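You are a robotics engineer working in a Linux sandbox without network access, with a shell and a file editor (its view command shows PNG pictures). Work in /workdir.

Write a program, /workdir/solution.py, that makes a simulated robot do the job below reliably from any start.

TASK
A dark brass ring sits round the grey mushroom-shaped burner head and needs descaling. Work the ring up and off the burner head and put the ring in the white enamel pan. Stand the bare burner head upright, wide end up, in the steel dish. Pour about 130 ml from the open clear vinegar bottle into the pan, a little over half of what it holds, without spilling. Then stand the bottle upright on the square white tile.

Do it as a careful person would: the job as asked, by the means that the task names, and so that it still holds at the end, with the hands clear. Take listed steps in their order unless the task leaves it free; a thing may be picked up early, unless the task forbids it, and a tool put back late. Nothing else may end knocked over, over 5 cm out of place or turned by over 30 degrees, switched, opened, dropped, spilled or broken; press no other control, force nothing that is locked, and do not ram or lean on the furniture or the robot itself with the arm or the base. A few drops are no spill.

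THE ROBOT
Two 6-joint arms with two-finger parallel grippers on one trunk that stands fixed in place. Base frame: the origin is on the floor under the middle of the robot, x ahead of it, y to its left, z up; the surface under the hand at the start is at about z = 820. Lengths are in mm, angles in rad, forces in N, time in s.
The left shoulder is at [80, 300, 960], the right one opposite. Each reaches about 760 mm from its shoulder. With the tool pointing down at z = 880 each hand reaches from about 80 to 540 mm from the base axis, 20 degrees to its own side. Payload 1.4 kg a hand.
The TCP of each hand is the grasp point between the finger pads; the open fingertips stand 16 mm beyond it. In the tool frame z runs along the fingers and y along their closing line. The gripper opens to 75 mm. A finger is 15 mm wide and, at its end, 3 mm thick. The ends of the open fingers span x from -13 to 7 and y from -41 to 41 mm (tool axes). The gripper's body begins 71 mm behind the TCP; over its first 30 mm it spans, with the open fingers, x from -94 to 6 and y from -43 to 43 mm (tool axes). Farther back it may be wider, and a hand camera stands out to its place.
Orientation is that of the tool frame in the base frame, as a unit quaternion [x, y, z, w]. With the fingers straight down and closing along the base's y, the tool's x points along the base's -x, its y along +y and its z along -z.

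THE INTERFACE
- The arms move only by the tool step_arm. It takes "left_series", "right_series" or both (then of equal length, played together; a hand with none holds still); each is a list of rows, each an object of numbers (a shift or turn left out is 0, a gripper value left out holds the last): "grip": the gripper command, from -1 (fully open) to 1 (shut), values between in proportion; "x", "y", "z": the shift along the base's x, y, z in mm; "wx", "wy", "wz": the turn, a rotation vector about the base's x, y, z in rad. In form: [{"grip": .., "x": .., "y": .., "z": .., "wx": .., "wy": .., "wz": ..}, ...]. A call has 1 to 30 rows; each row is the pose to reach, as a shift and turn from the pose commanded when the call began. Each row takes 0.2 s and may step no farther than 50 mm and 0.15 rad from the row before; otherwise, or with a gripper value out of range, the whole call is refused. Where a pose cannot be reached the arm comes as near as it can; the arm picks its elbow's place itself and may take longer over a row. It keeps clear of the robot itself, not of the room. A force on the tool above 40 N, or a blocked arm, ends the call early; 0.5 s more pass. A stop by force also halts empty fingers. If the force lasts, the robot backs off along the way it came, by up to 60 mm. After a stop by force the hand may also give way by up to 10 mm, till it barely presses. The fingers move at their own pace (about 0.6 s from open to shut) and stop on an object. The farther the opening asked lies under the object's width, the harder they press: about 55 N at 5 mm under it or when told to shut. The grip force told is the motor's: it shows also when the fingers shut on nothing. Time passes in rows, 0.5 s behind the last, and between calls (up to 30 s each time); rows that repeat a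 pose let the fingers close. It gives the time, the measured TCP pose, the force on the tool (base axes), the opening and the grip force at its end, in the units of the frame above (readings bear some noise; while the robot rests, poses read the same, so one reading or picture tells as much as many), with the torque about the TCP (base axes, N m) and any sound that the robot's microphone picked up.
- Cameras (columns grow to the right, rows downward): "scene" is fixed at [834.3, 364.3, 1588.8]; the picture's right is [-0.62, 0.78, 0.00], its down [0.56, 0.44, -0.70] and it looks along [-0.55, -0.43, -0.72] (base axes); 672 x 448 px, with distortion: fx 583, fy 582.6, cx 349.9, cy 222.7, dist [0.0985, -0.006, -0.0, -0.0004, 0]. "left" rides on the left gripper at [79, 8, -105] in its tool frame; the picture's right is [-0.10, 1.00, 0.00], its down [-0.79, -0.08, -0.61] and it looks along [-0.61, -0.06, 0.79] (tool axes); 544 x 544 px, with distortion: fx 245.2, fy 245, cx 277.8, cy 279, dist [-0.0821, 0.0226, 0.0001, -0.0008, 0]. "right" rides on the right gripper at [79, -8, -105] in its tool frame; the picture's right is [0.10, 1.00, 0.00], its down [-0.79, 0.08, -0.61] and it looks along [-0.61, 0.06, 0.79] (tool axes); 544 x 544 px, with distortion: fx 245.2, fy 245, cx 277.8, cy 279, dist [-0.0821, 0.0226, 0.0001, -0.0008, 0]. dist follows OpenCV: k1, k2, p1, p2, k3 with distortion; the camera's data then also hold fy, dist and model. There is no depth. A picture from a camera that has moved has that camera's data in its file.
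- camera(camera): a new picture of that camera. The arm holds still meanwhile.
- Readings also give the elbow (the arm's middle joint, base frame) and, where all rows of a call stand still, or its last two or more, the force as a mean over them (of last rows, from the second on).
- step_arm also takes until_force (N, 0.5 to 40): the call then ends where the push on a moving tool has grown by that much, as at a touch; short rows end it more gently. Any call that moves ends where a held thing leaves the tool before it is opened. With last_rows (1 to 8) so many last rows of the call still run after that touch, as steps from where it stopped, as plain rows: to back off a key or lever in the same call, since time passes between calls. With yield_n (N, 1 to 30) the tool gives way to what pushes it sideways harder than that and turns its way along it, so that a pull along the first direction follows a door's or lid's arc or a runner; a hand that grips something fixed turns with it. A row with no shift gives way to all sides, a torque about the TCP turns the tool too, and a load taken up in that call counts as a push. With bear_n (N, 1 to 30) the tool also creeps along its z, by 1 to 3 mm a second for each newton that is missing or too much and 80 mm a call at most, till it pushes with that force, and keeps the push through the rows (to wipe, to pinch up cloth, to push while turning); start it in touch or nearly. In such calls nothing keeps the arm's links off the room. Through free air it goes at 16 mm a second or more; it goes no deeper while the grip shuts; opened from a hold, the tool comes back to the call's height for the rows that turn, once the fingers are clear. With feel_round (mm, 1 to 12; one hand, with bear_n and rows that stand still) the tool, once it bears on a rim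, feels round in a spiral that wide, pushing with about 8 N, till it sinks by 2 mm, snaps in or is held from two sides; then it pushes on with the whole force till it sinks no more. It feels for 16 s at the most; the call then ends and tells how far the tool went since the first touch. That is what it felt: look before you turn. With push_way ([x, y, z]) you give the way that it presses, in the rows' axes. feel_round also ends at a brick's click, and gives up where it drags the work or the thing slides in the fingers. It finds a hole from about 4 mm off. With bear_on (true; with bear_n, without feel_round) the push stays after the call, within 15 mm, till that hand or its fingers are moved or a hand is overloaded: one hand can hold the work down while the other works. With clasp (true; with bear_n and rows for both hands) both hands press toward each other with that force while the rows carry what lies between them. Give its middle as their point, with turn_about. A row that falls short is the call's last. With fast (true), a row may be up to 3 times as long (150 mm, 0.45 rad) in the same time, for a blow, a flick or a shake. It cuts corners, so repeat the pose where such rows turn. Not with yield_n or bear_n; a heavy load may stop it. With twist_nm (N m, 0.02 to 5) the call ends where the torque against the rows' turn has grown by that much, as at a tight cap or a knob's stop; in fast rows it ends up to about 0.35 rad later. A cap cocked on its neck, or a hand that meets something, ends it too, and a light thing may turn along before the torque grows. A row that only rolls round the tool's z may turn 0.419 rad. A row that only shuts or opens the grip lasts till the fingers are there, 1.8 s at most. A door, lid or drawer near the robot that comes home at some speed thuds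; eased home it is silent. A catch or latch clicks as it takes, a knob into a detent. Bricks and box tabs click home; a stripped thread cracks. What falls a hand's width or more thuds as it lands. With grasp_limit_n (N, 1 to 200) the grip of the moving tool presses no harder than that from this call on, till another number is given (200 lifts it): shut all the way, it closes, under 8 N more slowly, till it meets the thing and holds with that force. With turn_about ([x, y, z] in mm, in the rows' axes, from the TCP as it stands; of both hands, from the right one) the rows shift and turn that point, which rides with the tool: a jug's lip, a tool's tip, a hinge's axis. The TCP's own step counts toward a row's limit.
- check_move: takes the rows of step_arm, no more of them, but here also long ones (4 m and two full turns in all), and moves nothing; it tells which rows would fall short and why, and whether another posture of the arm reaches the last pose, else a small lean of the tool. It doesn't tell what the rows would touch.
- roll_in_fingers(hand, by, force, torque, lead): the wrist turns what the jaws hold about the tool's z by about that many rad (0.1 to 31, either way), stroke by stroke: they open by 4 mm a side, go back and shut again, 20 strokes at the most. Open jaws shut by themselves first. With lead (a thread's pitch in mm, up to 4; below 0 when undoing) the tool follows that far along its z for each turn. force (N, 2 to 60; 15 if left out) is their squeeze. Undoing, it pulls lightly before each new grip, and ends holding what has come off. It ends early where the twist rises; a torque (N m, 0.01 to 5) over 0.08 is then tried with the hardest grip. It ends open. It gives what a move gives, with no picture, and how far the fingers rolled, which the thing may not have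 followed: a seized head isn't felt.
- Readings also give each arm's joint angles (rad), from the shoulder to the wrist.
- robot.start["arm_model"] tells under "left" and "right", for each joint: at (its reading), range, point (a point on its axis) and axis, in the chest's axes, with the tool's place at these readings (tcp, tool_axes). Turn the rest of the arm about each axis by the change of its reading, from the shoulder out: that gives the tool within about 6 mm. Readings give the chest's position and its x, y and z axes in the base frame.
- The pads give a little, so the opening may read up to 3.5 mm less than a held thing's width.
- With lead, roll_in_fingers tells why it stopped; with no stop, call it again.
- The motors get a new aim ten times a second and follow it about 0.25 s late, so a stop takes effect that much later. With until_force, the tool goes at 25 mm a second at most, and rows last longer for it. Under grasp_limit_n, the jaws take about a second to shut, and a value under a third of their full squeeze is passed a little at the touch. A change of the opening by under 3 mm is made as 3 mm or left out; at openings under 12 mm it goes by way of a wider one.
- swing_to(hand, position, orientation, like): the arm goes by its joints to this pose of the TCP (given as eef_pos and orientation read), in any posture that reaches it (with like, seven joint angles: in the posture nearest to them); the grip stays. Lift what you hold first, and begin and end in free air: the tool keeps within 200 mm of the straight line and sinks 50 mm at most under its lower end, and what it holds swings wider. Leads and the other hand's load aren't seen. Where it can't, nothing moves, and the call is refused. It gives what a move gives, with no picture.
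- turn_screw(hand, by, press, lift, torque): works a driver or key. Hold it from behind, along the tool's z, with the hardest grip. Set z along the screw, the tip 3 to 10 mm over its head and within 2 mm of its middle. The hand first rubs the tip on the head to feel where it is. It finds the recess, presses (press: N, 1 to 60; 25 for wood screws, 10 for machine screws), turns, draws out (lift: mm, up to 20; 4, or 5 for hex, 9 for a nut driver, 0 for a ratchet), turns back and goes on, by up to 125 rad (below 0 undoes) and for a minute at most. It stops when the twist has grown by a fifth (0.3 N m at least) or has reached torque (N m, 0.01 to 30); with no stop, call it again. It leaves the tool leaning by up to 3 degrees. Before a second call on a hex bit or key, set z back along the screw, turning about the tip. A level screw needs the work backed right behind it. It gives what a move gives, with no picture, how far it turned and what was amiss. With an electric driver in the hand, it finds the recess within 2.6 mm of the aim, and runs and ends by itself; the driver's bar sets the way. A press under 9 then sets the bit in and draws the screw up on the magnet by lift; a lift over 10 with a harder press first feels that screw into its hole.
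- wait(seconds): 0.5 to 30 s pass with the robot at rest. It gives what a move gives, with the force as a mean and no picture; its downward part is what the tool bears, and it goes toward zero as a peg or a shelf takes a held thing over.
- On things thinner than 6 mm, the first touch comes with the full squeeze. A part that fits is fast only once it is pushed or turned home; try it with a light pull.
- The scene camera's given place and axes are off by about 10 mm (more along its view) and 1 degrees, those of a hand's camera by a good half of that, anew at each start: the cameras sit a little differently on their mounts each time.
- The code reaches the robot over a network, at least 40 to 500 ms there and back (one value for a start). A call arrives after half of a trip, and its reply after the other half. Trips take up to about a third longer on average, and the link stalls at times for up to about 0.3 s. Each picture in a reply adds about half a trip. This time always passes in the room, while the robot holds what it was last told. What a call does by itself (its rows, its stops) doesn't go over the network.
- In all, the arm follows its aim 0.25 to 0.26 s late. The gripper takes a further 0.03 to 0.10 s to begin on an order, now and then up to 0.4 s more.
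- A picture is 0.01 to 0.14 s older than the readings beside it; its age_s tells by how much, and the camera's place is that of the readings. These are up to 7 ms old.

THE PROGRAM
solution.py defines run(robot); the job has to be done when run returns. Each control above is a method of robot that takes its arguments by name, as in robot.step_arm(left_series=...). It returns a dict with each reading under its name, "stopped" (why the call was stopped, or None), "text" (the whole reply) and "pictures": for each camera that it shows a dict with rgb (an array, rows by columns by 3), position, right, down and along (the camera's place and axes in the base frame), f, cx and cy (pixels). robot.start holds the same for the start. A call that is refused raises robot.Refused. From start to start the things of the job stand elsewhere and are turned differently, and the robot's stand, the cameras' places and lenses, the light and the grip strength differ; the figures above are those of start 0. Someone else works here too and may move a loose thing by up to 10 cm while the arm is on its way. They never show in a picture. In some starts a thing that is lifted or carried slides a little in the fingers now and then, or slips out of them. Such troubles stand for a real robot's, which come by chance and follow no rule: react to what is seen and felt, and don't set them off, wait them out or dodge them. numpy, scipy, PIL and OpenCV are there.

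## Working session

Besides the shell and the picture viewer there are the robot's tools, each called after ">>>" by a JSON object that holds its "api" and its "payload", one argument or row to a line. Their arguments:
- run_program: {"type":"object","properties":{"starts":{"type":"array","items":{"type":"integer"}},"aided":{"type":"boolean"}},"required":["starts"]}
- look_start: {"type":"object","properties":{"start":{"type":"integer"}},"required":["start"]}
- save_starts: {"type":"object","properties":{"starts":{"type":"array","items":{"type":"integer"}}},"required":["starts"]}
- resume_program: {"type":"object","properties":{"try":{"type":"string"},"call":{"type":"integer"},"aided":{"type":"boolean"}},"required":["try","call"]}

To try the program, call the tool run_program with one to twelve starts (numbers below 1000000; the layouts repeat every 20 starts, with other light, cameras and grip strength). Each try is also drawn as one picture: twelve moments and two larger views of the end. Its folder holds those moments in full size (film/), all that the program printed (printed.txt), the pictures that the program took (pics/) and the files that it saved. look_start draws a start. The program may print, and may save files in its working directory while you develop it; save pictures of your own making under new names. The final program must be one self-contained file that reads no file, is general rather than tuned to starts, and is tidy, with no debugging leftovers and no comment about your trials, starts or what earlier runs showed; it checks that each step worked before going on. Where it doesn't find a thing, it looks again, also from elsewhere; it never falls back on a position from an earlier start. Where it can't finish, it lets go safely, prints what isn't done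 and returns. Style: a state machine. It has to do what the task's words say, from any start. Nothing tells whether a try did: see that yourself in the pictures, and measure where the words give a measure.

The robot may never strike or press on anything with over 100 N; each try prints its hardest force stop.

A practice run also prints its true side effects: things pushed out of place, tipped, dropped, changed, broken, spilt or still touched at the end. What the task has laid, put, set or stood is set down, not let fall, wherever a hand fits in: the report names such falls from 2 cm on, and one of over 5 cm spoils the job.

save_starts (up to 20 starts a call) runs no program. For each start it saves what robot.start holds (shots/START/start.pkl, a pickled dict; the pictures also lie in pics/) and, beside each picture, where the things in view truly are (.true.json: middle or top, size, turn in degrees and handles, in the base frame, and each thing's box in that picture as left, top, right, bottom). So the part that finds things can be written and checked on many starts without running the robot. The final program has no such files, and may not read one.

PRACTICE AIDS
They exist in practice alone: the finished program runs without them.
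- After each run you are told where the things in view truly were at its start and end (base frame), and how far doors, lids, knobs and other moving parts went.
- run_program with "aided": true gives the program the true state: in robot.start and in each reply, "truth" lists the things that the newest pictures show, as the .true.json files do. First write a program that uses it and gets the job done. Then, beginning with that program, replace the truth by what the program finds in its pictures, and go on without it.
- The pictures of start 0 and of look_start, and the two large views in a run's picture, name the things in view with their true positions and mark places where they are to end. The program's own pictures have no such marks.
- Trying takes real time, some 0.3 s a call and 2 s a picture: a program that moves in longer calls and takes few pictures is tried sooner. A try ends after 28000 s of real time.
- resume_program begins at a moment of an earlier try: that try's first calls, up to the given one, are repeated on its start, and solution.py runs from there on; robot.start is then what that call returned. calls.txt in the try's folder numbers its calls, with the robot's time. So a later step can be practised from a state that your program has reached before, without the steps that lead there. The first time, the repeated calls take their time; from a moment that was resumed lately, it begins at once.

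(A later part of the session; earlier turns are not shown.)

```bash
cd /workdir; ls -la; cat p1_vision.py
```

```text
total 112
drwxr-xr-x  8 agent agent  4096 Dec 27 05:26 .
drwxr-xr-x 22 root  root   4096 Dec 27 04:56 ..
drwxr-xr-x  2 agent agent  4096 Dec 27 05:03 __pycache__
-rw-r--r--  1 agent agent   823 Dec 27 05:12 ana1.py
-rw-r--r--  1 agent agent  1272 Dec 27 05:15 ana2.py
-rw-r--r--  1 agent agent  1003 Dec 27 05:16 ana3.py
-rw-r--r--  1 agent agent  3216 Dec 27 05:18 ana4.py
-rw-r--r--  1 agent agent  1277 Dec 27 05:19 ana5.py
-rw-r--r--  1 agent agent  3296 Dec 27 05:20 ana6.py
-rw-r--r--  1 agent agent  1982 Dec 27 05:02 dev.py
-rw-r--r--  1 agent agent  2043 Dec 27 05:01 kin.py
-rw-r--r--  1 agent agent   798 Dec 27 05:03 mont.py
-rw-r--r--  1 agent agent 19849 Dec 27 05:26 p1_vision.py
drwxr-xr-x  2 agent agent  4096 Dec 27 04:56 pics
drwxr-xr-x  8 agent agent  4096 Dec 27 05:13 runs
drwxr-xr-x 22 agent agent  4096 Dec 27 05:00 shots
-rw-r--r--  1 agent agent  2010 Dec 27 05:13 solution.py
drwxr-xr-x  3 agent agent  4096 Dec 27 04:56 start0
-rw-r--r--  1 agent agent   900 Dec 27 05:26 t_scene.py
drwxr-xr-x  3 agent agent  4096 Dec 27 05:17 v
-rw-r--r--  1 agent agent 10552 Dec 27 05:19 vis.py
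"""Ring into the pan, burner head into the dish, vinegar into the pan, bottle onto the tile.

The things are found by fitting their outlines to the pictures. The same fits keep track of how
far each hand truly lies from its readings. The job itself is a state machine (class Job).
Lengths are in mm, angles in rad, all in the base frame unless said otherwise.
"""
import itertools

import cv2
import numpy as np
from scipy.ndimage import gaussian_filter1d
from scipy.spatial.transform import Rotation

TABLE = 820.0
UP = np.array([0.0, 0.0, 1.0])
BENCH = ((300.0, 790.0), (-440.0, 330.0))       # where things are looked for: x range, y range

# Round things: convex parts, each a profile of (radius, height over the foot).
PROFILES = {
    "pan": [[(74.0, 4.0), (82.0, 55.0)]],
    "dish": [[(60.0, 0.0), (75.0, 42.0)]],
    "ring": [[(34.0, 0.0), (34.0, 35.3)]],
    "head": [[(20.0, 0.0), (20.0, 4.5)], [(8.0, 4.5), (8.0, 36.5)], [(24.0, 36.5), (24.0, 46.5)]],
    "bottle": [[(27.0, 1.0), (30.8, 5.0), (30.8, 115.0), (12.4, 152.0), (12.4, 175.0)]],
}
TILE_HALF = 45.0
RADIUS = {"pan": 82.0, "dish": 75.0, "ring": 34.0, "head": 24.0, "bottle": 31.0, "tile": 55.0}
HEIGHT = {"pan": 55.0, "dish": 42.0, "ring": 35.0, "head": 50.0, "bottle": 175.0, "tile": 6.0}
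FLOOR = {"pan": 4.0, "dish": 14.0, "tile": 6.0}  # height at which other things stand on these

# What marks an outline: inside brighter, inside yellower, inside greener, any edge.
CUES = {"pan": (1, 0, 0, 0), "tile": (1, 0, 0, 0), "ring": (0, 1, 0, 0), "dish": (0, 0, 0, 1),
        "head": (0, 0, 0.2, 0.8), "bottle": (0, 0, 0.4, 0.6), "finger": (-1, 0, 0, 0)}

# Outline of a finger as its hand's camera sees it (tool frame, y from the pad's face).
FINGER = np.array([(5.6, 27.8, -58.6), (5.6, 7.6, -9.2), (5.7, 2.9, 15.6), (5.7, 0.5, 18.4),
                   (-7.3, -0.2, 15.3), (-49.3, 2.0, -32.5)])


def turn(vector):
    return Rotation.from_rotvec(vector).as_matrix()


def turn_vector(matrix):
    return Rotation.from_matrix(matrix).as_rotvec()


def unit(v):
    return v / np.maximum(np.linalg.norm(v, axis=-1, keepdims=True), 1e-9)


def heading(angle):
    """Level unit vector(s) at this angle from the x axis."""
    return np.stack([np.cos(angle), np.sin(angle), np.zeros_like(angle)], -1)


def flat_distance(a, b):
    return np.linalg.norm((np.asarray(a) - b)[..., :2], axis=-1)


def jacobian(function, x, steps):
    """Value and forward-difference Jacobian of a function."""
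    value = function(x)
    steps = np.broadcast_to(steps, x.shape)
    return value, np.stack([(function(x + d) - value) / h
                            for d, h in zip(np.diag(steps), steps)], -1)


# ---------------------------------------------------------------------------------- shapes

class Thing:
    """A thing of the job: the middle of its foot (p) and its axes (R)."""

    def __init__(self, name, p, R=None):
        self.name = name
        self.p = np.array(p, float)
        self.R = np.eye(3) if R is None else R

    def to_base(self, local):
        return local @ self.R.T + self.p

    def to_local(self, points):
        return (points - self.p) @ self.R

    def tilt(self):
        return np.arccos(np.clip(self.R[2, 2], -1, 1))

    def outline(self, eye, step):
        """Local points, tangents and outward directions of the edges that face the eye."""
        eye = self.to_local(eye)
        if self.name == "tile":
            pieces = self._tile_edges(step)
        else:
            pieces = [piece for profile in PROFILES[self.name]
                      for piece in self._round_edges(profile, eye, step)]
        return [np.vstack(column) for column in zip(*pieces)]

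    @staticmethod
    def _tile_edges(step):
        along = np.arange(4 - TILE_HALF, TILE_HALF - 3, step)[:, None]
        ones = np.ones_like(along)
        for out in heading(np.arange(4) * np.pi / 2):
            tangent = np.cross(UP, out)
            yield TILE_HALF * out + along * tangent + HEIGHT["tile"] * UP, ones * tangent, ones * out

    def _round_edges(self, profile, eye, step):
        distance, bearing = max(np.hypot(eye[0], eye[1]), 1.0), np.arctan2(eye[1], eye[0])
        is_stem = profile[0][0] < 10
        # A face shows where the cosine of the angle from the bearing is over its limit.
        limits = [-np.inf if eye[2] < profile[0][1] else np.inf]
        for (r0, z0), (r1, z1) in zip(profile, profile[1:]):
            limit = (r0 + (r1 - r0) / (z1 - z0) * (eye[2] - z0)) / distance
            limits.append(limit)
            count = int((z1 - z0) / step)
            if abs(limit) < 1 and count and self.name != "dish":
                share = (np.arange(count)[:, None] + 0.5) / count
                for out in heading(bearing + np.array([1, -1]) * np.arccos(limit)):
                    low, high = out * r0 + z0 * UP, out * r1 + z1 * UP
                    yield (low + share * (high - low), np.tile(unit(high - low), (count, 1)),
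                           np.tile(out, (count, 1)))
        limits.append(-np.inf if eye[2] > profile[-1][1] else np.inf)
        middle = (profile[0][1] + profile[-1][1]) / 2
        for k, (r, z) in enumerate(profile):
            is_top = k == len(profile) - 1
            if is_stem or (self.name == "dish" and not is_top) or (r < 15 and not is_top):
                continue
            angles = np.arange(0, 2 * np.pi, step / r)
            below, above = (np.cos(angles - bearing) > limits[k + j] for j in (0, 1))
            rim_shows = is_top and self.name in ("pan", "dish", "head")
            shown = below | above if rim_shows else below ^ above
            out = heading(angles[shown])
            points, tangents = out * r + z * UP, np.cross(UP, out)
            across = unit(np.cross(tangents, eye - points))
            across *= np.sign((across * (points - middle * UP)).sum(1))[:, None]
            yield points, tangents, np.where((below ^ above)[shown, None], across, out)

    def hides(self, points, eye, margin):
        """Which of the points this thing hides from the eye."""
        hidden = np.zeros(len(points), bool)
        start = self.to_local(points)
        way = self.to_local(eye) - start
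        rise = np.where(abs(way[:, 2]) < 1e-6, 1e-6, way[:, 2])
        nearest = -(start * way)[:, :2].sum(1) / np.maximum((way[:, :2] ** 2).sum(1), 1e-9)
        for profile in PROFILES.get(self.name, ()):
            r, z = np.array(profile).T
            at_foot, at_top = (z[0] - start[:, 2]) / rise, (z[-1] - start[:, 2]) / rise
            first = np.maximum(np.minimum(at_foot, at_top), 0)
            last = np.minimum(np.maximum(at_foot, at_top), 1)
            closest = start + way * np.clip(nearest, first, last)[:, None]
            hit = (first < last) & (flat_distance(closest, 0)
                                    < np.interp(closest[:, 2], z, r) + margin)
            if self.name in FLOOR:
                leaves = flat_distance(start + way * at_top[:, None], 0)
                by_wall = (start[:, 2] < z[-1]) & ((at_top < 0) | (leaves > r[-1] - 2 - margin))
                hit = np.where(flat_distance(start, 0) < r[-1] - 4, by_wall, hit)
            hidden |= hit
        return hidden

    def distance(self, points):
        """Distance of points from the thing's material, below 0 within it."""
        local = self.to_local(points)
        r, z = flat_distance(local, 0), local[..., 2]
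        if self.name in ("pan", "dish"):
            wall_r, wall_z = np.array(PROFILES[self.name][0]).T
            aside = abs(r - np.interp(z, wall_z, wall_r) + 1) - 1
        elif self.name == "bottle":
            aside = r - np.interp(z, (115, 152), (31, 13))
        else:
            aside = r - RADIUS[self.name]
        beyond = np.maximum(z - HEIGHT[self.name], -z)
        return np.where((aside > 0) & (beyond > 0), np.hypot(aside, beyond),
                        np.maximum(aside, beyond))


# -------------------------------------------------------------------------------- pictures

class View:
    """A picture with its camera's place (p) and axes (R: right, down, along)."""

    def __init__(self, camera, picture):
        self.camera = camera
        self.p = np.array(picture["position"], float)
        self.R = Rotation.from_matrix(
            np.c_[picture["right"], picture["down"], picture["along"]]).as_matrix()
        self.focal = np.array([picture["f"], picture.get("fy", picture["f"])])
        self.centre = np.array([picture["cx"], picture["cy"]])
        self.dist = np.array(picture.get("dist", np.zeros(5)), float)
        self.image = cv2.GaussianBlur(np.asarray(picture["rgb"], np.float32) / 255, (0, 0), 0.7)
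        self.free = np.zeros(self.image.shape[:2], np.uint8)     # pixels that show the room
        self.free[4:-4, 4:-4] = 1
        self.placed = None      # the camera's pose as a function of its error state
        self._maps = {}

    def pixels(self, seen):
        """Pixels of points given in the camera's axes."""
        depth = np.maximum(seen[..., 2], 1.0)
        x, y = np.clip(seen[..., 0] / depth, -2, 2), np.clip(seen[..., 1] / depth, -2, 2)
        k1, k2, p1, p2, k3 = self.dist
        r2 = x * x + y * y
        gain = 1 + r2 * (k1 + r2 * (k2 + r2 * k3))
        return np.stack([x * gain + 2 * p1 * x * y + p2 * (r2 + 2 * x * x),
                         y * gain + 2 * p2 * x * y + p1 * (r2 + 2 * y * y)],
                        -1) * self.focal + self.centre

    def project(self, points):
        return self.pixels((points - self.p) @ self.R)

    def blank_out(self, points, margin):
        """Marks the pixels within the hull of these points as showing nothing of use."""
        hull = cv2.convexHull(np.rint(self.project(points)).astype(np.int32))
        cv2.fillConvexPoly(self.free, hull, 0)
        cv2.polylines(self.free, [hull], True, 0, 2 * margin)

    @staticmethod
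    def nearest(image, uv):
        rows = np.clip(np.rint(uv[..., 1]), 0, image.shape[0] - 1).astype(int)
        columns = np.clip(np.rint(uv[..., 0]), 0, image.shape[1] - 1).astype(int)
        return image[rows, columns]

    def sample(self, uv):
        """Colours at a two-dimensional array of pixels."""
        uv = uv.astype(np.float32)
        return cv2.remap(self.image, uv[..., 0], uv[..., 1], cv2.INTER_LINEAR,
                         borderMode=cv2.BORDER_REPLICATE)

    def edge_maps(self, blur):
        """Direction fields of the edges, two channels for each of the CUES."""
        if not self._maps:
            red, green, blue = np.log(self.image + 0.08).transpose(2, 0, 1)
            fields = []
            for channel, smooth, faint in (((red + green + blue) / 3, 0.6, 0.06),
                                           ((red + green) / 2 - blue, 1.0, 0.04),
                                           (green - red, 1.5, 0.01)):
                channel = cv2.GaussianBlur(channel, (0, 0), smooth)
                slope = (cv2.Sobel(channel, cv2.CV_32F, 1, 0)
                         + 1j * cv2.Sobel(channel, cv2.CV_32F, 0, 1)) / 8
                fields.append(-slope / np.hypot(abs(slope), faint))
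                if len(fields) == 1:
                    any_edge = slope ** 2 / (abs(slope) ** 2 + 0.018 ** 2)
            parts = [part * self.free for f in fields + [any_edge] for part in (f.real, f.imag)]
            self._maps[0] = np.dstack(parts).astype(np.float32)
        if blur not in self._maps:
            self._maps[blur] = np.dstack([cv2.GaussianBlur(half.copy(), (0, 0), blur)
                                          for half in np.split(self._maps[0], 2, axis=2)])
        return self._maps[blur]

    @staticmethod
    def cue_weights(name, normals):
        bright, yellow, green, edge = CUES[name]
        x, y = normals.T
        return np.c_[bright * normals, yellow * normals, green * normals,
                     edge * (x * x - y * y), edge * 2 * x * y].astype(np.float32)

    def agreement(self, uv, weights, blur):
        """How well edges lie under these pixels, from about 0 to 1, for each pixel."""
        return np.einsum("...nk,nk->...n", self.nearest(self.edge_maps(blur), uv), weights)

    def edges(self, thing, others=(), spacing=4.0, framed=True):
        """Local points and pixel normals of the visible outline, and the share of it they are."""
        step = np.clip(spacing * np.linalg.norm(thing.p - self.p) / self.focal[0], 1.5, 12.0)
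        local, tangents, outward = thing.outline(self.p, step)
        points = thing.to_base(local)
        uv = self.project(points)
        normals = unit(self.project(thing.to_base(local + 0.3 * tangents)) - uv) @ [[0, -1], [1, 0]]
        out = self.project(thing.to_base(local + 0.3 * outward)) - uv
        normals *= np.where((normals * out).sum(1) < 0, -1, 1)[:, None]
        shown = self.nearest(self.free, uv) > 0 if framed else np.ones(len(uv), bool)
        if thing.name == "head":
            shown &= ~thing.hides(thing.to_base(local + 1.5 * outward), self.p, 0.0)
        for other in others:
            if other.name != thing.name:
                shown &= ~other.hides(points, self.p, 2.0)
        return local[shown], normals[shown], shown.mean()

    def support(self, thing, others=()):
        """Agreement of the picture with the thing's visible outline, and the visible share."""
        local, normals, share = self.edges(thing, others)
        if len(local) < 8:
            return 0.0, 0.0
        uv = self.project(thing.to_base(local))
        return self.agreement(uv, self.cue_weights(thing.name, normals), 1.0).mean(), share

    def match(self, name, uv, normals, reach):
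        """The best edge within reach of each pixel along its normal: its place and a weight."""
        offsets = np.arange(-reach - 3, reach + 3.01, 0.5)
        line = uv[:, None] + offsets[:, None] * normals[:, None]
        aside = (normals @ [[0, 1], [-1, 0]])[:, None]
        colour = sum(self.sample(line + k * aside) for k in (-1.5, 0, 1.5)) / 3

        def slope(values):
            return 2 * gaussian_filter1d(values, 1.4, axis=1, order=1)

        change, level = slope(colour), colour.mean((1, 2))[:, None] + 0.1
        if name == "ring":
            strength = -0.7 * slope((colour[..., :2].mean(2) - colour[..., 2])
                                    / (colour.mean(2) + 0.08))
        elif CUES[name][0]:
            strength = -CUES[name][0] * change.mean(2) / level
        else:
            strength = np.sqrt((change ** 2).mean(2)
                               + 9 * (change[..., 1] - change[..., 0]) ** 2) / level
        peaks = ((strength >= np.roll(strength, 1, 1)) & (strength > np.roll(strength, -1, 1))
                 & (abs(offsets) <= reach) & (strength > 0))
        merit = np.where(peaks, np.sqrt(abs(strength)) * np.exp(-0.5 * (offsets / reach) ** 2), -1)
        best, rows = np.clip(merit.argmax(1), 1, len(offsets) - 2), np.arange(len(uv))
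        before, top, after = (strength[rows, best + k] for k in (-1, 0, 1))
        fine = 0.25 * np.clip((before - after) / np.minimum(before - 2 * top + after, -1e-9), -1, 1)
        weight = np.where(peaks[rows, best], top ** 2 / (top ** 2 + 0.025 ** 2), 0.0)
        return uv + normals * (offsets[best] + fine)[:, None], weight


def best_shift(view, seen, weights, covariance, pivot=0.0):
    """Searches the small rigid move (turn about the pivot, shift) that lays points on edges.

    The points, the pivot and the move are in the camera's axes.
    """
    random = np.random.default_rng(0)
    root = np.linalg.cholesky(covariance)

    def merit(tries, blur):
        moves = tries @ root.T
        moved = np.einsum("sij,nj->sni", turn(moves[:, :3]), seen - pivot)
        uv = view.pixels(moved + pivot + moves[:, None, 3:])
        fit = view.agreement(uv, weights, blur).mean(1)
        return fit * np.exp(-0.015 * (tries ** 2).sum(1))

    tries = 1.2 * random.normal(size=(2500, 6))
    tries[0] = 0
    for blur, spread in ((4.0, 0.35), (4.0, 0.2), (2.0, 0.15), (2.0, 0.08), (1.0, 0.05)):
        tries = np.repeat(tries[np.argsort(-merit(tries, blur))[:16]], 25, 0)
        tries += spread * random.normal(size=tries.shape) * (np.arange(400) % 25 > 0)[:, None]
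    return root @ tries[merit(tries, 1.0).argmax()]


def fit_edges(match, start, mean, information, steps, reaches=(5.0, 3.0, 2.5)):
    """Robust least squares of outlines against edges, with a Gaussian prior.

    match(x, reach) gives a function from a state to pixel distances, and the weights of those.
    Returns the state and its information matrix.
    """
    x = start.copy()
    for reach in reaches:
        distances, weights = match(x, reach)
        for _ in range(3):
            residual, J = jacobian(distances, x, steps)
            weighted = J.T * weights / (1 + (residual / (0.25 * reach)) ** 2)
            total = information + weighted @ J
            x -= np.linalg.solve(total, weighted @ residual + information @ (x - mean))
    return x, total


def fit_free(view, thing, spread, others=()):
    """The thing as it fits the picture best, free to tilt and shift by about (rad, mm)."""
    sigma = np.repeat(spread, 3)
    pivot = thing.to_base(HEIGHT[thing.name] / 2 * UP)

    def moved(x):
        Q = turn(x[:3])
        return Thing(thing.name, pivot + Q @ (thing.p - pivot) + x[3:], Q @ thing.R)

    def match(x, reach):
        local, normals, _ = view.edges(moved(x), others, 3.0)
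        if len(local) < 8:
            return (lambda state: np.zeros(1)), np.zeros(1)
        found, weights = view.match(thing.name, view.project(moved(x).to_base(local)),
                                    normals, reach)
        return (lambda state: ((view.project(moved(state).to_base(local)) - found)
                               * normals).sum(1)), weights

    local, normals, _ = view.edges(thing, others, 5.0)
    if len(local) < 8:
        return thing
    move = best_shift(view, (thing.to_base(local) - view.p) @ view.R,
                      view.cue_weights(thing.name, normals), np.diag(sigma ** 2),
                      (pivot - view.p) @ view.R)
    start = np.r_[view.R @ move[:3], view.R @ move[3:]]
    return moved(fit_edges(match, start, np.zeros(6), np.diag(sigma ** -2), sigma / 100)[0])


def search(views, name, area, z, others=(), step=4.0):
    """The likeliest place of an upright thing within ((x0, x1), (y0, y1)), or None."""
    cell = np.arange(-28.0, 28.0, step) + step / 2
    shifts = np.array([(x, y, 0.0) for x in cell for y in cell])
    yaws = np.radians(np.arange(0, 90, 7.5)) if name == "tile" else [0.0]
    axes = [np.arange(low + 28, high + 28, 56.0) for low, high in area]
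    best, best_merit = None, 0.0
    for x, y, yaw in itertools.product(*axes, yaws):
        thing = Thing(name, (x, y, z), turn(yaw * UP))
        total, shown = np.zeros(len(shifts)), np.zeros(len(shifts))
        for view in views:
            local, normals, _ = view.edges(thing, (), 6.0, framed=False)
            points = thing.to_base(local) + shifts[:, None]
            uv = view.project(points)
            free = view.nearest(view.free, uv) > 0
            if not free.any():
                continue
            for other in others:
                if other.name != name:
                    free &= ~other.hides(points.reshape(-1, 3), view.p, 2.0).reshape(free.shape)
            total += (view.agreement(uv, view.cue_weights(name, normals), 2.0) * free).mean(1)
            shown += free.mean(1)
        merit = total / (shown + 0.35)
        for other in others:
            if other.name != name and z <= other.p[2] and {name, other.name} != {"ring", "head"}:
                room = 0.85 * (RADIUS[name] + RADIUS[other.name])
                merit[flat_distance(thing.p + shifts, other.p) < room] = 0
        if merit.max() > best_merit:
            best, best_merit = Thing(name, thing.p + shifts[merit.argmax()], thing.R), merit.max()
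    return best
```

```bash
cd /workdir; cat kin.py; cat dev.py; cat mont.py; cat t_scene.py; cat solution.py; ls runs runs/003_start1 runs/004_start1
```

```text
import numpy as np
from scipy.spatial.transform import Rotation as Rot
class Arm:
    def __init__(s,m,chest=(0,0,960)):
        k=[i for i,a in enumerate(m['axis']) if np.linalg.norm(a)>.5]
        s.k=k
        s.at=np.array(m['at'])[k]; s.rng=np.array(m['range'])[k]
        s.pt=np.array(m['point'])[k]+chest; s.ax=np.array(m['axis'])[k]; s.ax/=np.linalg.norm(s.ax,axis=1)[:,None]
        s.tcp=np.array(m['tcp'])+chest; s.R=Rot.from_matrix(np.array(m['tool_axes']).T).as_matrix()
    def fk(s,q,full=False):
        R=np.eye(3);t=np.zeros(3);P=[];A=[]
        for i in range(6):
            p=R@s.pt[i]+t;a=R@s.ax[i];P.append(p);A.append(a)
            Q=Rot.from_rotvec(a*(q[i]-s.at[i])).as_matrix()
            R=Q@R;t=Q@(t-p)+p
        if full: return R@s.tcp+t,R@s.R,np.array(P),np.array(A)
        return R@s.tcp+t,R@s.R
    def ik(s,p,R,q=None,n=60):
        q=s.at.copy() if q is None else q.copy()
        for _ in range(n):
            p0,R0,P,A=s.fk(q,True)
            e=np.r_[p-p0,200*Rot.from_matrix(R@R0.T).as_rotvec()]
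            if np.linalg.norm(e)<.05:break
            J=np.vstack([np.cross(A,p0-P).T,200*A.T])
            dq=J.T@np.linalg.solve(J@J.T+100*np.eye(6),e)
            dq*=min(1,.4/np.abs(dq).max())
            q=np.clip(q+dq,s.rng[:,0],s.rng[:,1])
        return q,np.linalg.norm(e)
def toolR(az,pitch,roll=0):
    """fingers point at azimuth az, pitch below the horizontal; camera underneath for roll 0"""
    z=np.array([np.cos(az)*np.cos(pitch),np.sin(az)*np.cos(pitch),-np.sin(pitch)])
    y=np.array([-np.sin(az),np.cos(az),0]);x=np.cross(y,z)
    return np.c_[x,y,z]@Rot.from_rotvec([0,0,roll]).as_matrix()
if __name__=='__main__':
    import pickle
    d=pickle.load(open('shots/0/start.pkl','rb'))
    a=Arm(d['arm_model']['right'])
    for z in (840,900,960,1020):
      for pit in (90,75,60,45,30,15,0):
        ok=[]
        for r in range(200,800,10):
            q,e=a.ik(np.array([60+r,-300,z]),toolR(0,np.radians(pit)))
            if e<1: ok.append(r)
        print(z,pit,ok[:1],ok[-1:])
import numpy as np, pickle
from scipy.spatial.transform import Rotation as Rot
from kin import *
np.set_printoptions(precision=1,suppress=True,linewidth=160)
class Dev:
    def __init__(s,robot):
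        s.r=robot;s.last=robot.start;s.log=[];s.truth={}
        s.note(robot.start)
    def note(s,rep):
        if 'left_eef_pos' in rep: s.last=rep
        t=rep.get('truth')
        if t:
            if isinstance(t,dict): t=t.get('things',[])
            for x in t: s.truth[x['name']]=x
        return rep
    def pose(s,h): return np.array(s.last[h+'_eef_pos']),Rot.from_quat(s.last[h+'_orientation']).as_matrix()
    def T(s,n): return np.array(s.truth[n]['centre'],float)
    def move(s,h,p,R=None,grip=None,step=30,astep=.1,**kw):
        p0,R0=s.pose(h); R=R0 if R is None else R
        d=np.array(p)-p0; w=Rot.from_matrix(R@R0.T).as_rotvec()
        n=int(min(30,max(1,np.ceil(np.linalg.norm(d)/step),np.ceil(np.linalg.norm(w)/astep))))
        rows=[]
        for i in range(1,n+1):
            f=i/n;r=dict(zip(['x','y','z','wx','wy','wz'],map(float,np.r_[d*f,w*f])))
            if grip is not None:r['grip']=grip
            rows.append(r)
        rep=s.note(s.r.step_arm(**{h+'_series':rows},**kw))
        p1,R1=s.pose(h)
        print(h,'->',np.array(p,float),'err',p1-p,np.degrees(Rot.from_matrix(R1@R.T).as_rotvec()),'F',rep[h+'_force'],'w',rep[h+'_grip_width'],'t',rep['clock'],rep['stopped'] or '')
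        return rep
    def grip(s,h,g,**kw):
        rep=s.note(s.r.step_arm(**{h+'_series':[{'grip':g}]*2},**kw))
        print(h,'grip',g,rep[h+'_grip_width'],rep[h+'_grasp_force'],rep[h+'_force'],rep['stopped'] or '')
        return rep
    def pic(s,c,tag=''):
        rep=s.note(s.r.camera(camera=c)); s.log.append((tag,c,rep,dict(s.last,pictures=None))); return rep
    def save(s): pickle.dump(s.log,open('log.pkl','wb'))
BASE={'left':np.array([60,300.]),'right':np.array([60,-300.])}
def azim(h,p): d=np.array(p[:2])-BASE[h]; return np.arctan2(d[1],d[0])
import sys,cv2,numpy as np,os
# mont.py out cols scale gamma files...
out,cols,sc,g=sys.argv[1],int(sys.argv[2]),float(sys.argv[3]),float(sys.argv[4])
ims=[]
for f in sys.argv[5:]:
    crop=None
    if ':' in f: f,c=f.split(':');crop=list(map(int,c.split(',')))
    im=cv2.imread(f)
    if crop: im=im[crop[1]:crop[3],crop[0]:crop[2]]
    im=cv2.resize(im,None,fx=sc,fy=sc,interpolation=cv2.INTER_CUBIC if sc>1 else cv2.INTER_AREA)
    im=(255*(im/255.)**g).astype(np.uint8)
    cv2.putText(im,os.path.basename(f)[:-4],(3,14),0,.45,(0,255,255),1);ims.append(im)
H=max(i.shape[0] for i in ims);W=max(i.shape[1] for i in ims)
rows=-(-len(ims)//cols);M=np.zeros((H*rows,W*cols,3),np.uint8)
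for k,i in enumerate(ims): M[k//cols*H:k//cols*H+i.shape[0],k%cols*W:k%cols*W+i.shape[1]]=i
cv2.imwrite(out,M)
import pickle,json,time,sys
from p1_vision import *
np.set_printoptions(precision=0,suppress=True,linewidth=160)
NAMES={'brass collar':'ring','stove burner head':'head','enamel soaking pan':'pan','steel parts dish':'dish','vinegar bottle':'bottle','glue drip tile':'tile'}
for s in range(20):
    st=pickle.load(open(f'shots/{s}/start.pkl','rb'));T={}
    for c in ['left','right','scene']:
        for t in json.load(open(f'shots/{s}/pics/000_{c}.true.json'))['things']: T[NAMES.get(t['name'])]=np.array(t['centre'])
    v=View('scene',st['pictures']['scene']);K=[];t0=time.time();o=''
    for n in('pan','ring','tile','dish','bottle'):
        th=search([v],n,BENCH,TABLE,K,5.6);f=fit_free(v,th,(.01,2.),K);e=flat_distance(th.p,T[n]);sc,sh=v.support(f,K)
        o+=' %s %s%3.0f %.2f/%.1f'%(n,'*' if e>40 else ' ',e,sc,sh)
        if e<40:K.append(th)
    print('%2d'%s,o,'%.1fs'%(time.time()-t0))
import sys; sys.path.insert(0,'/workdir')
from dev import *
def run(robot):
    d=Dev(robot); rng=np.random.default_rng(1)
    b=d.T('brass collar')
    arms={h:Arm(robot.start['arm_model'][h]) for h in BASE}
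    cmd={h:d.pose(h) for h in BASE}; rec=[]
    def go(h,p,R,n=None,grip=None):
        p0,R0=cmd[h];dp=np.array(p)-p0;w=Rot.from_matrix(R@R0.T).as_rotvec()
        n=n or int(max(2,np.ceil(np.linalg.norm(dp)/25),np.ceil(np.linalg.norm(w)/.08)))
        rows=[dict(zip(['x','y','z','wx','wy','wz'],map(float,np.r_[dp,w]*i/n))) for i in range(1,n+1)]
        if grip is not None:
            for r in rows:r['grip']=grip
        rep=d.note(robot.step_arm(**{h+'_series':rows+rows[-1:]}))
        cmd[h]=(np.array(p,float),R)
        rec.append((h,np.array(p,float),R,dict(rep,pictures=None,truth=None)))
        if rep['stopped']:print(rep['stopped'])
    def at(h,r,az,z,pit,yaw=0,roll=0,**k):
        s=-1 if h=='left' else 1; az=np.radians(az)*s
        go(h,np.r_[BASE[h]+r*np.array([np.cos(az),np.sin(az)]),z],toolR(az+s*np.radians(yaw),np.radians(pit),np.radians(roll)),**k)
    for h in BASE:
        p,R=cmd[h];go(h,p+[-20,0,70],R)
    for h in BASE: at(h,300,0,1060,55)
    d.pic('scene','clear')
    for h in BASE:
        for a in [(330,20,1060,55,10),(400,30,1070,45),(450,15,1050,45,20),(480,35,1060,35),(420,40,1050,60,-15),(520,25,1050,30,0,25),(380,25,1100,50,0,-25),(330,20,1060,55,10)]:
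            at(h,*a);d.pic(h,'cal')
        for g in (0,.5,1,-1):
            at(h,330,20,1060,55,10,grip=g,n=5);d.pic(h,'grip')
        for k in range(14):
            p,R=cmd[h];go(h,p+rng.normal(0,8,3),Rot.from_rotvec(rng.normal(0,.02,3)).as_matrix()@R)
        if h=='left':
            r=np.linalg.norm(b[:2]-BASE[h]);az=-np.degrees(azim(h,b))
            for a in [(r-80,az,990,45),(r-60,az,930,45),(r,az,930,45),(r-30,az,910,45),(r-80,az,990,45)]:
                at(h,*a);d.pic(h,'near')
        at(h,300,0,1060,55)
    d.save();pickle.dump((rec,robot.start,d.truth),open('rec.pkl','wb'))
runs:
002_start1
003_start1
004_start1
004_start12
004_start3
004_start6

runs/003_start1:
calls.txt
film
film.png
log.pkl
pics
printed.txt
solution.py

runs/004_start1:
calls.txt
film
film.png
log.pkl
pics
printed.txt
rec.pkl
solution.py
```

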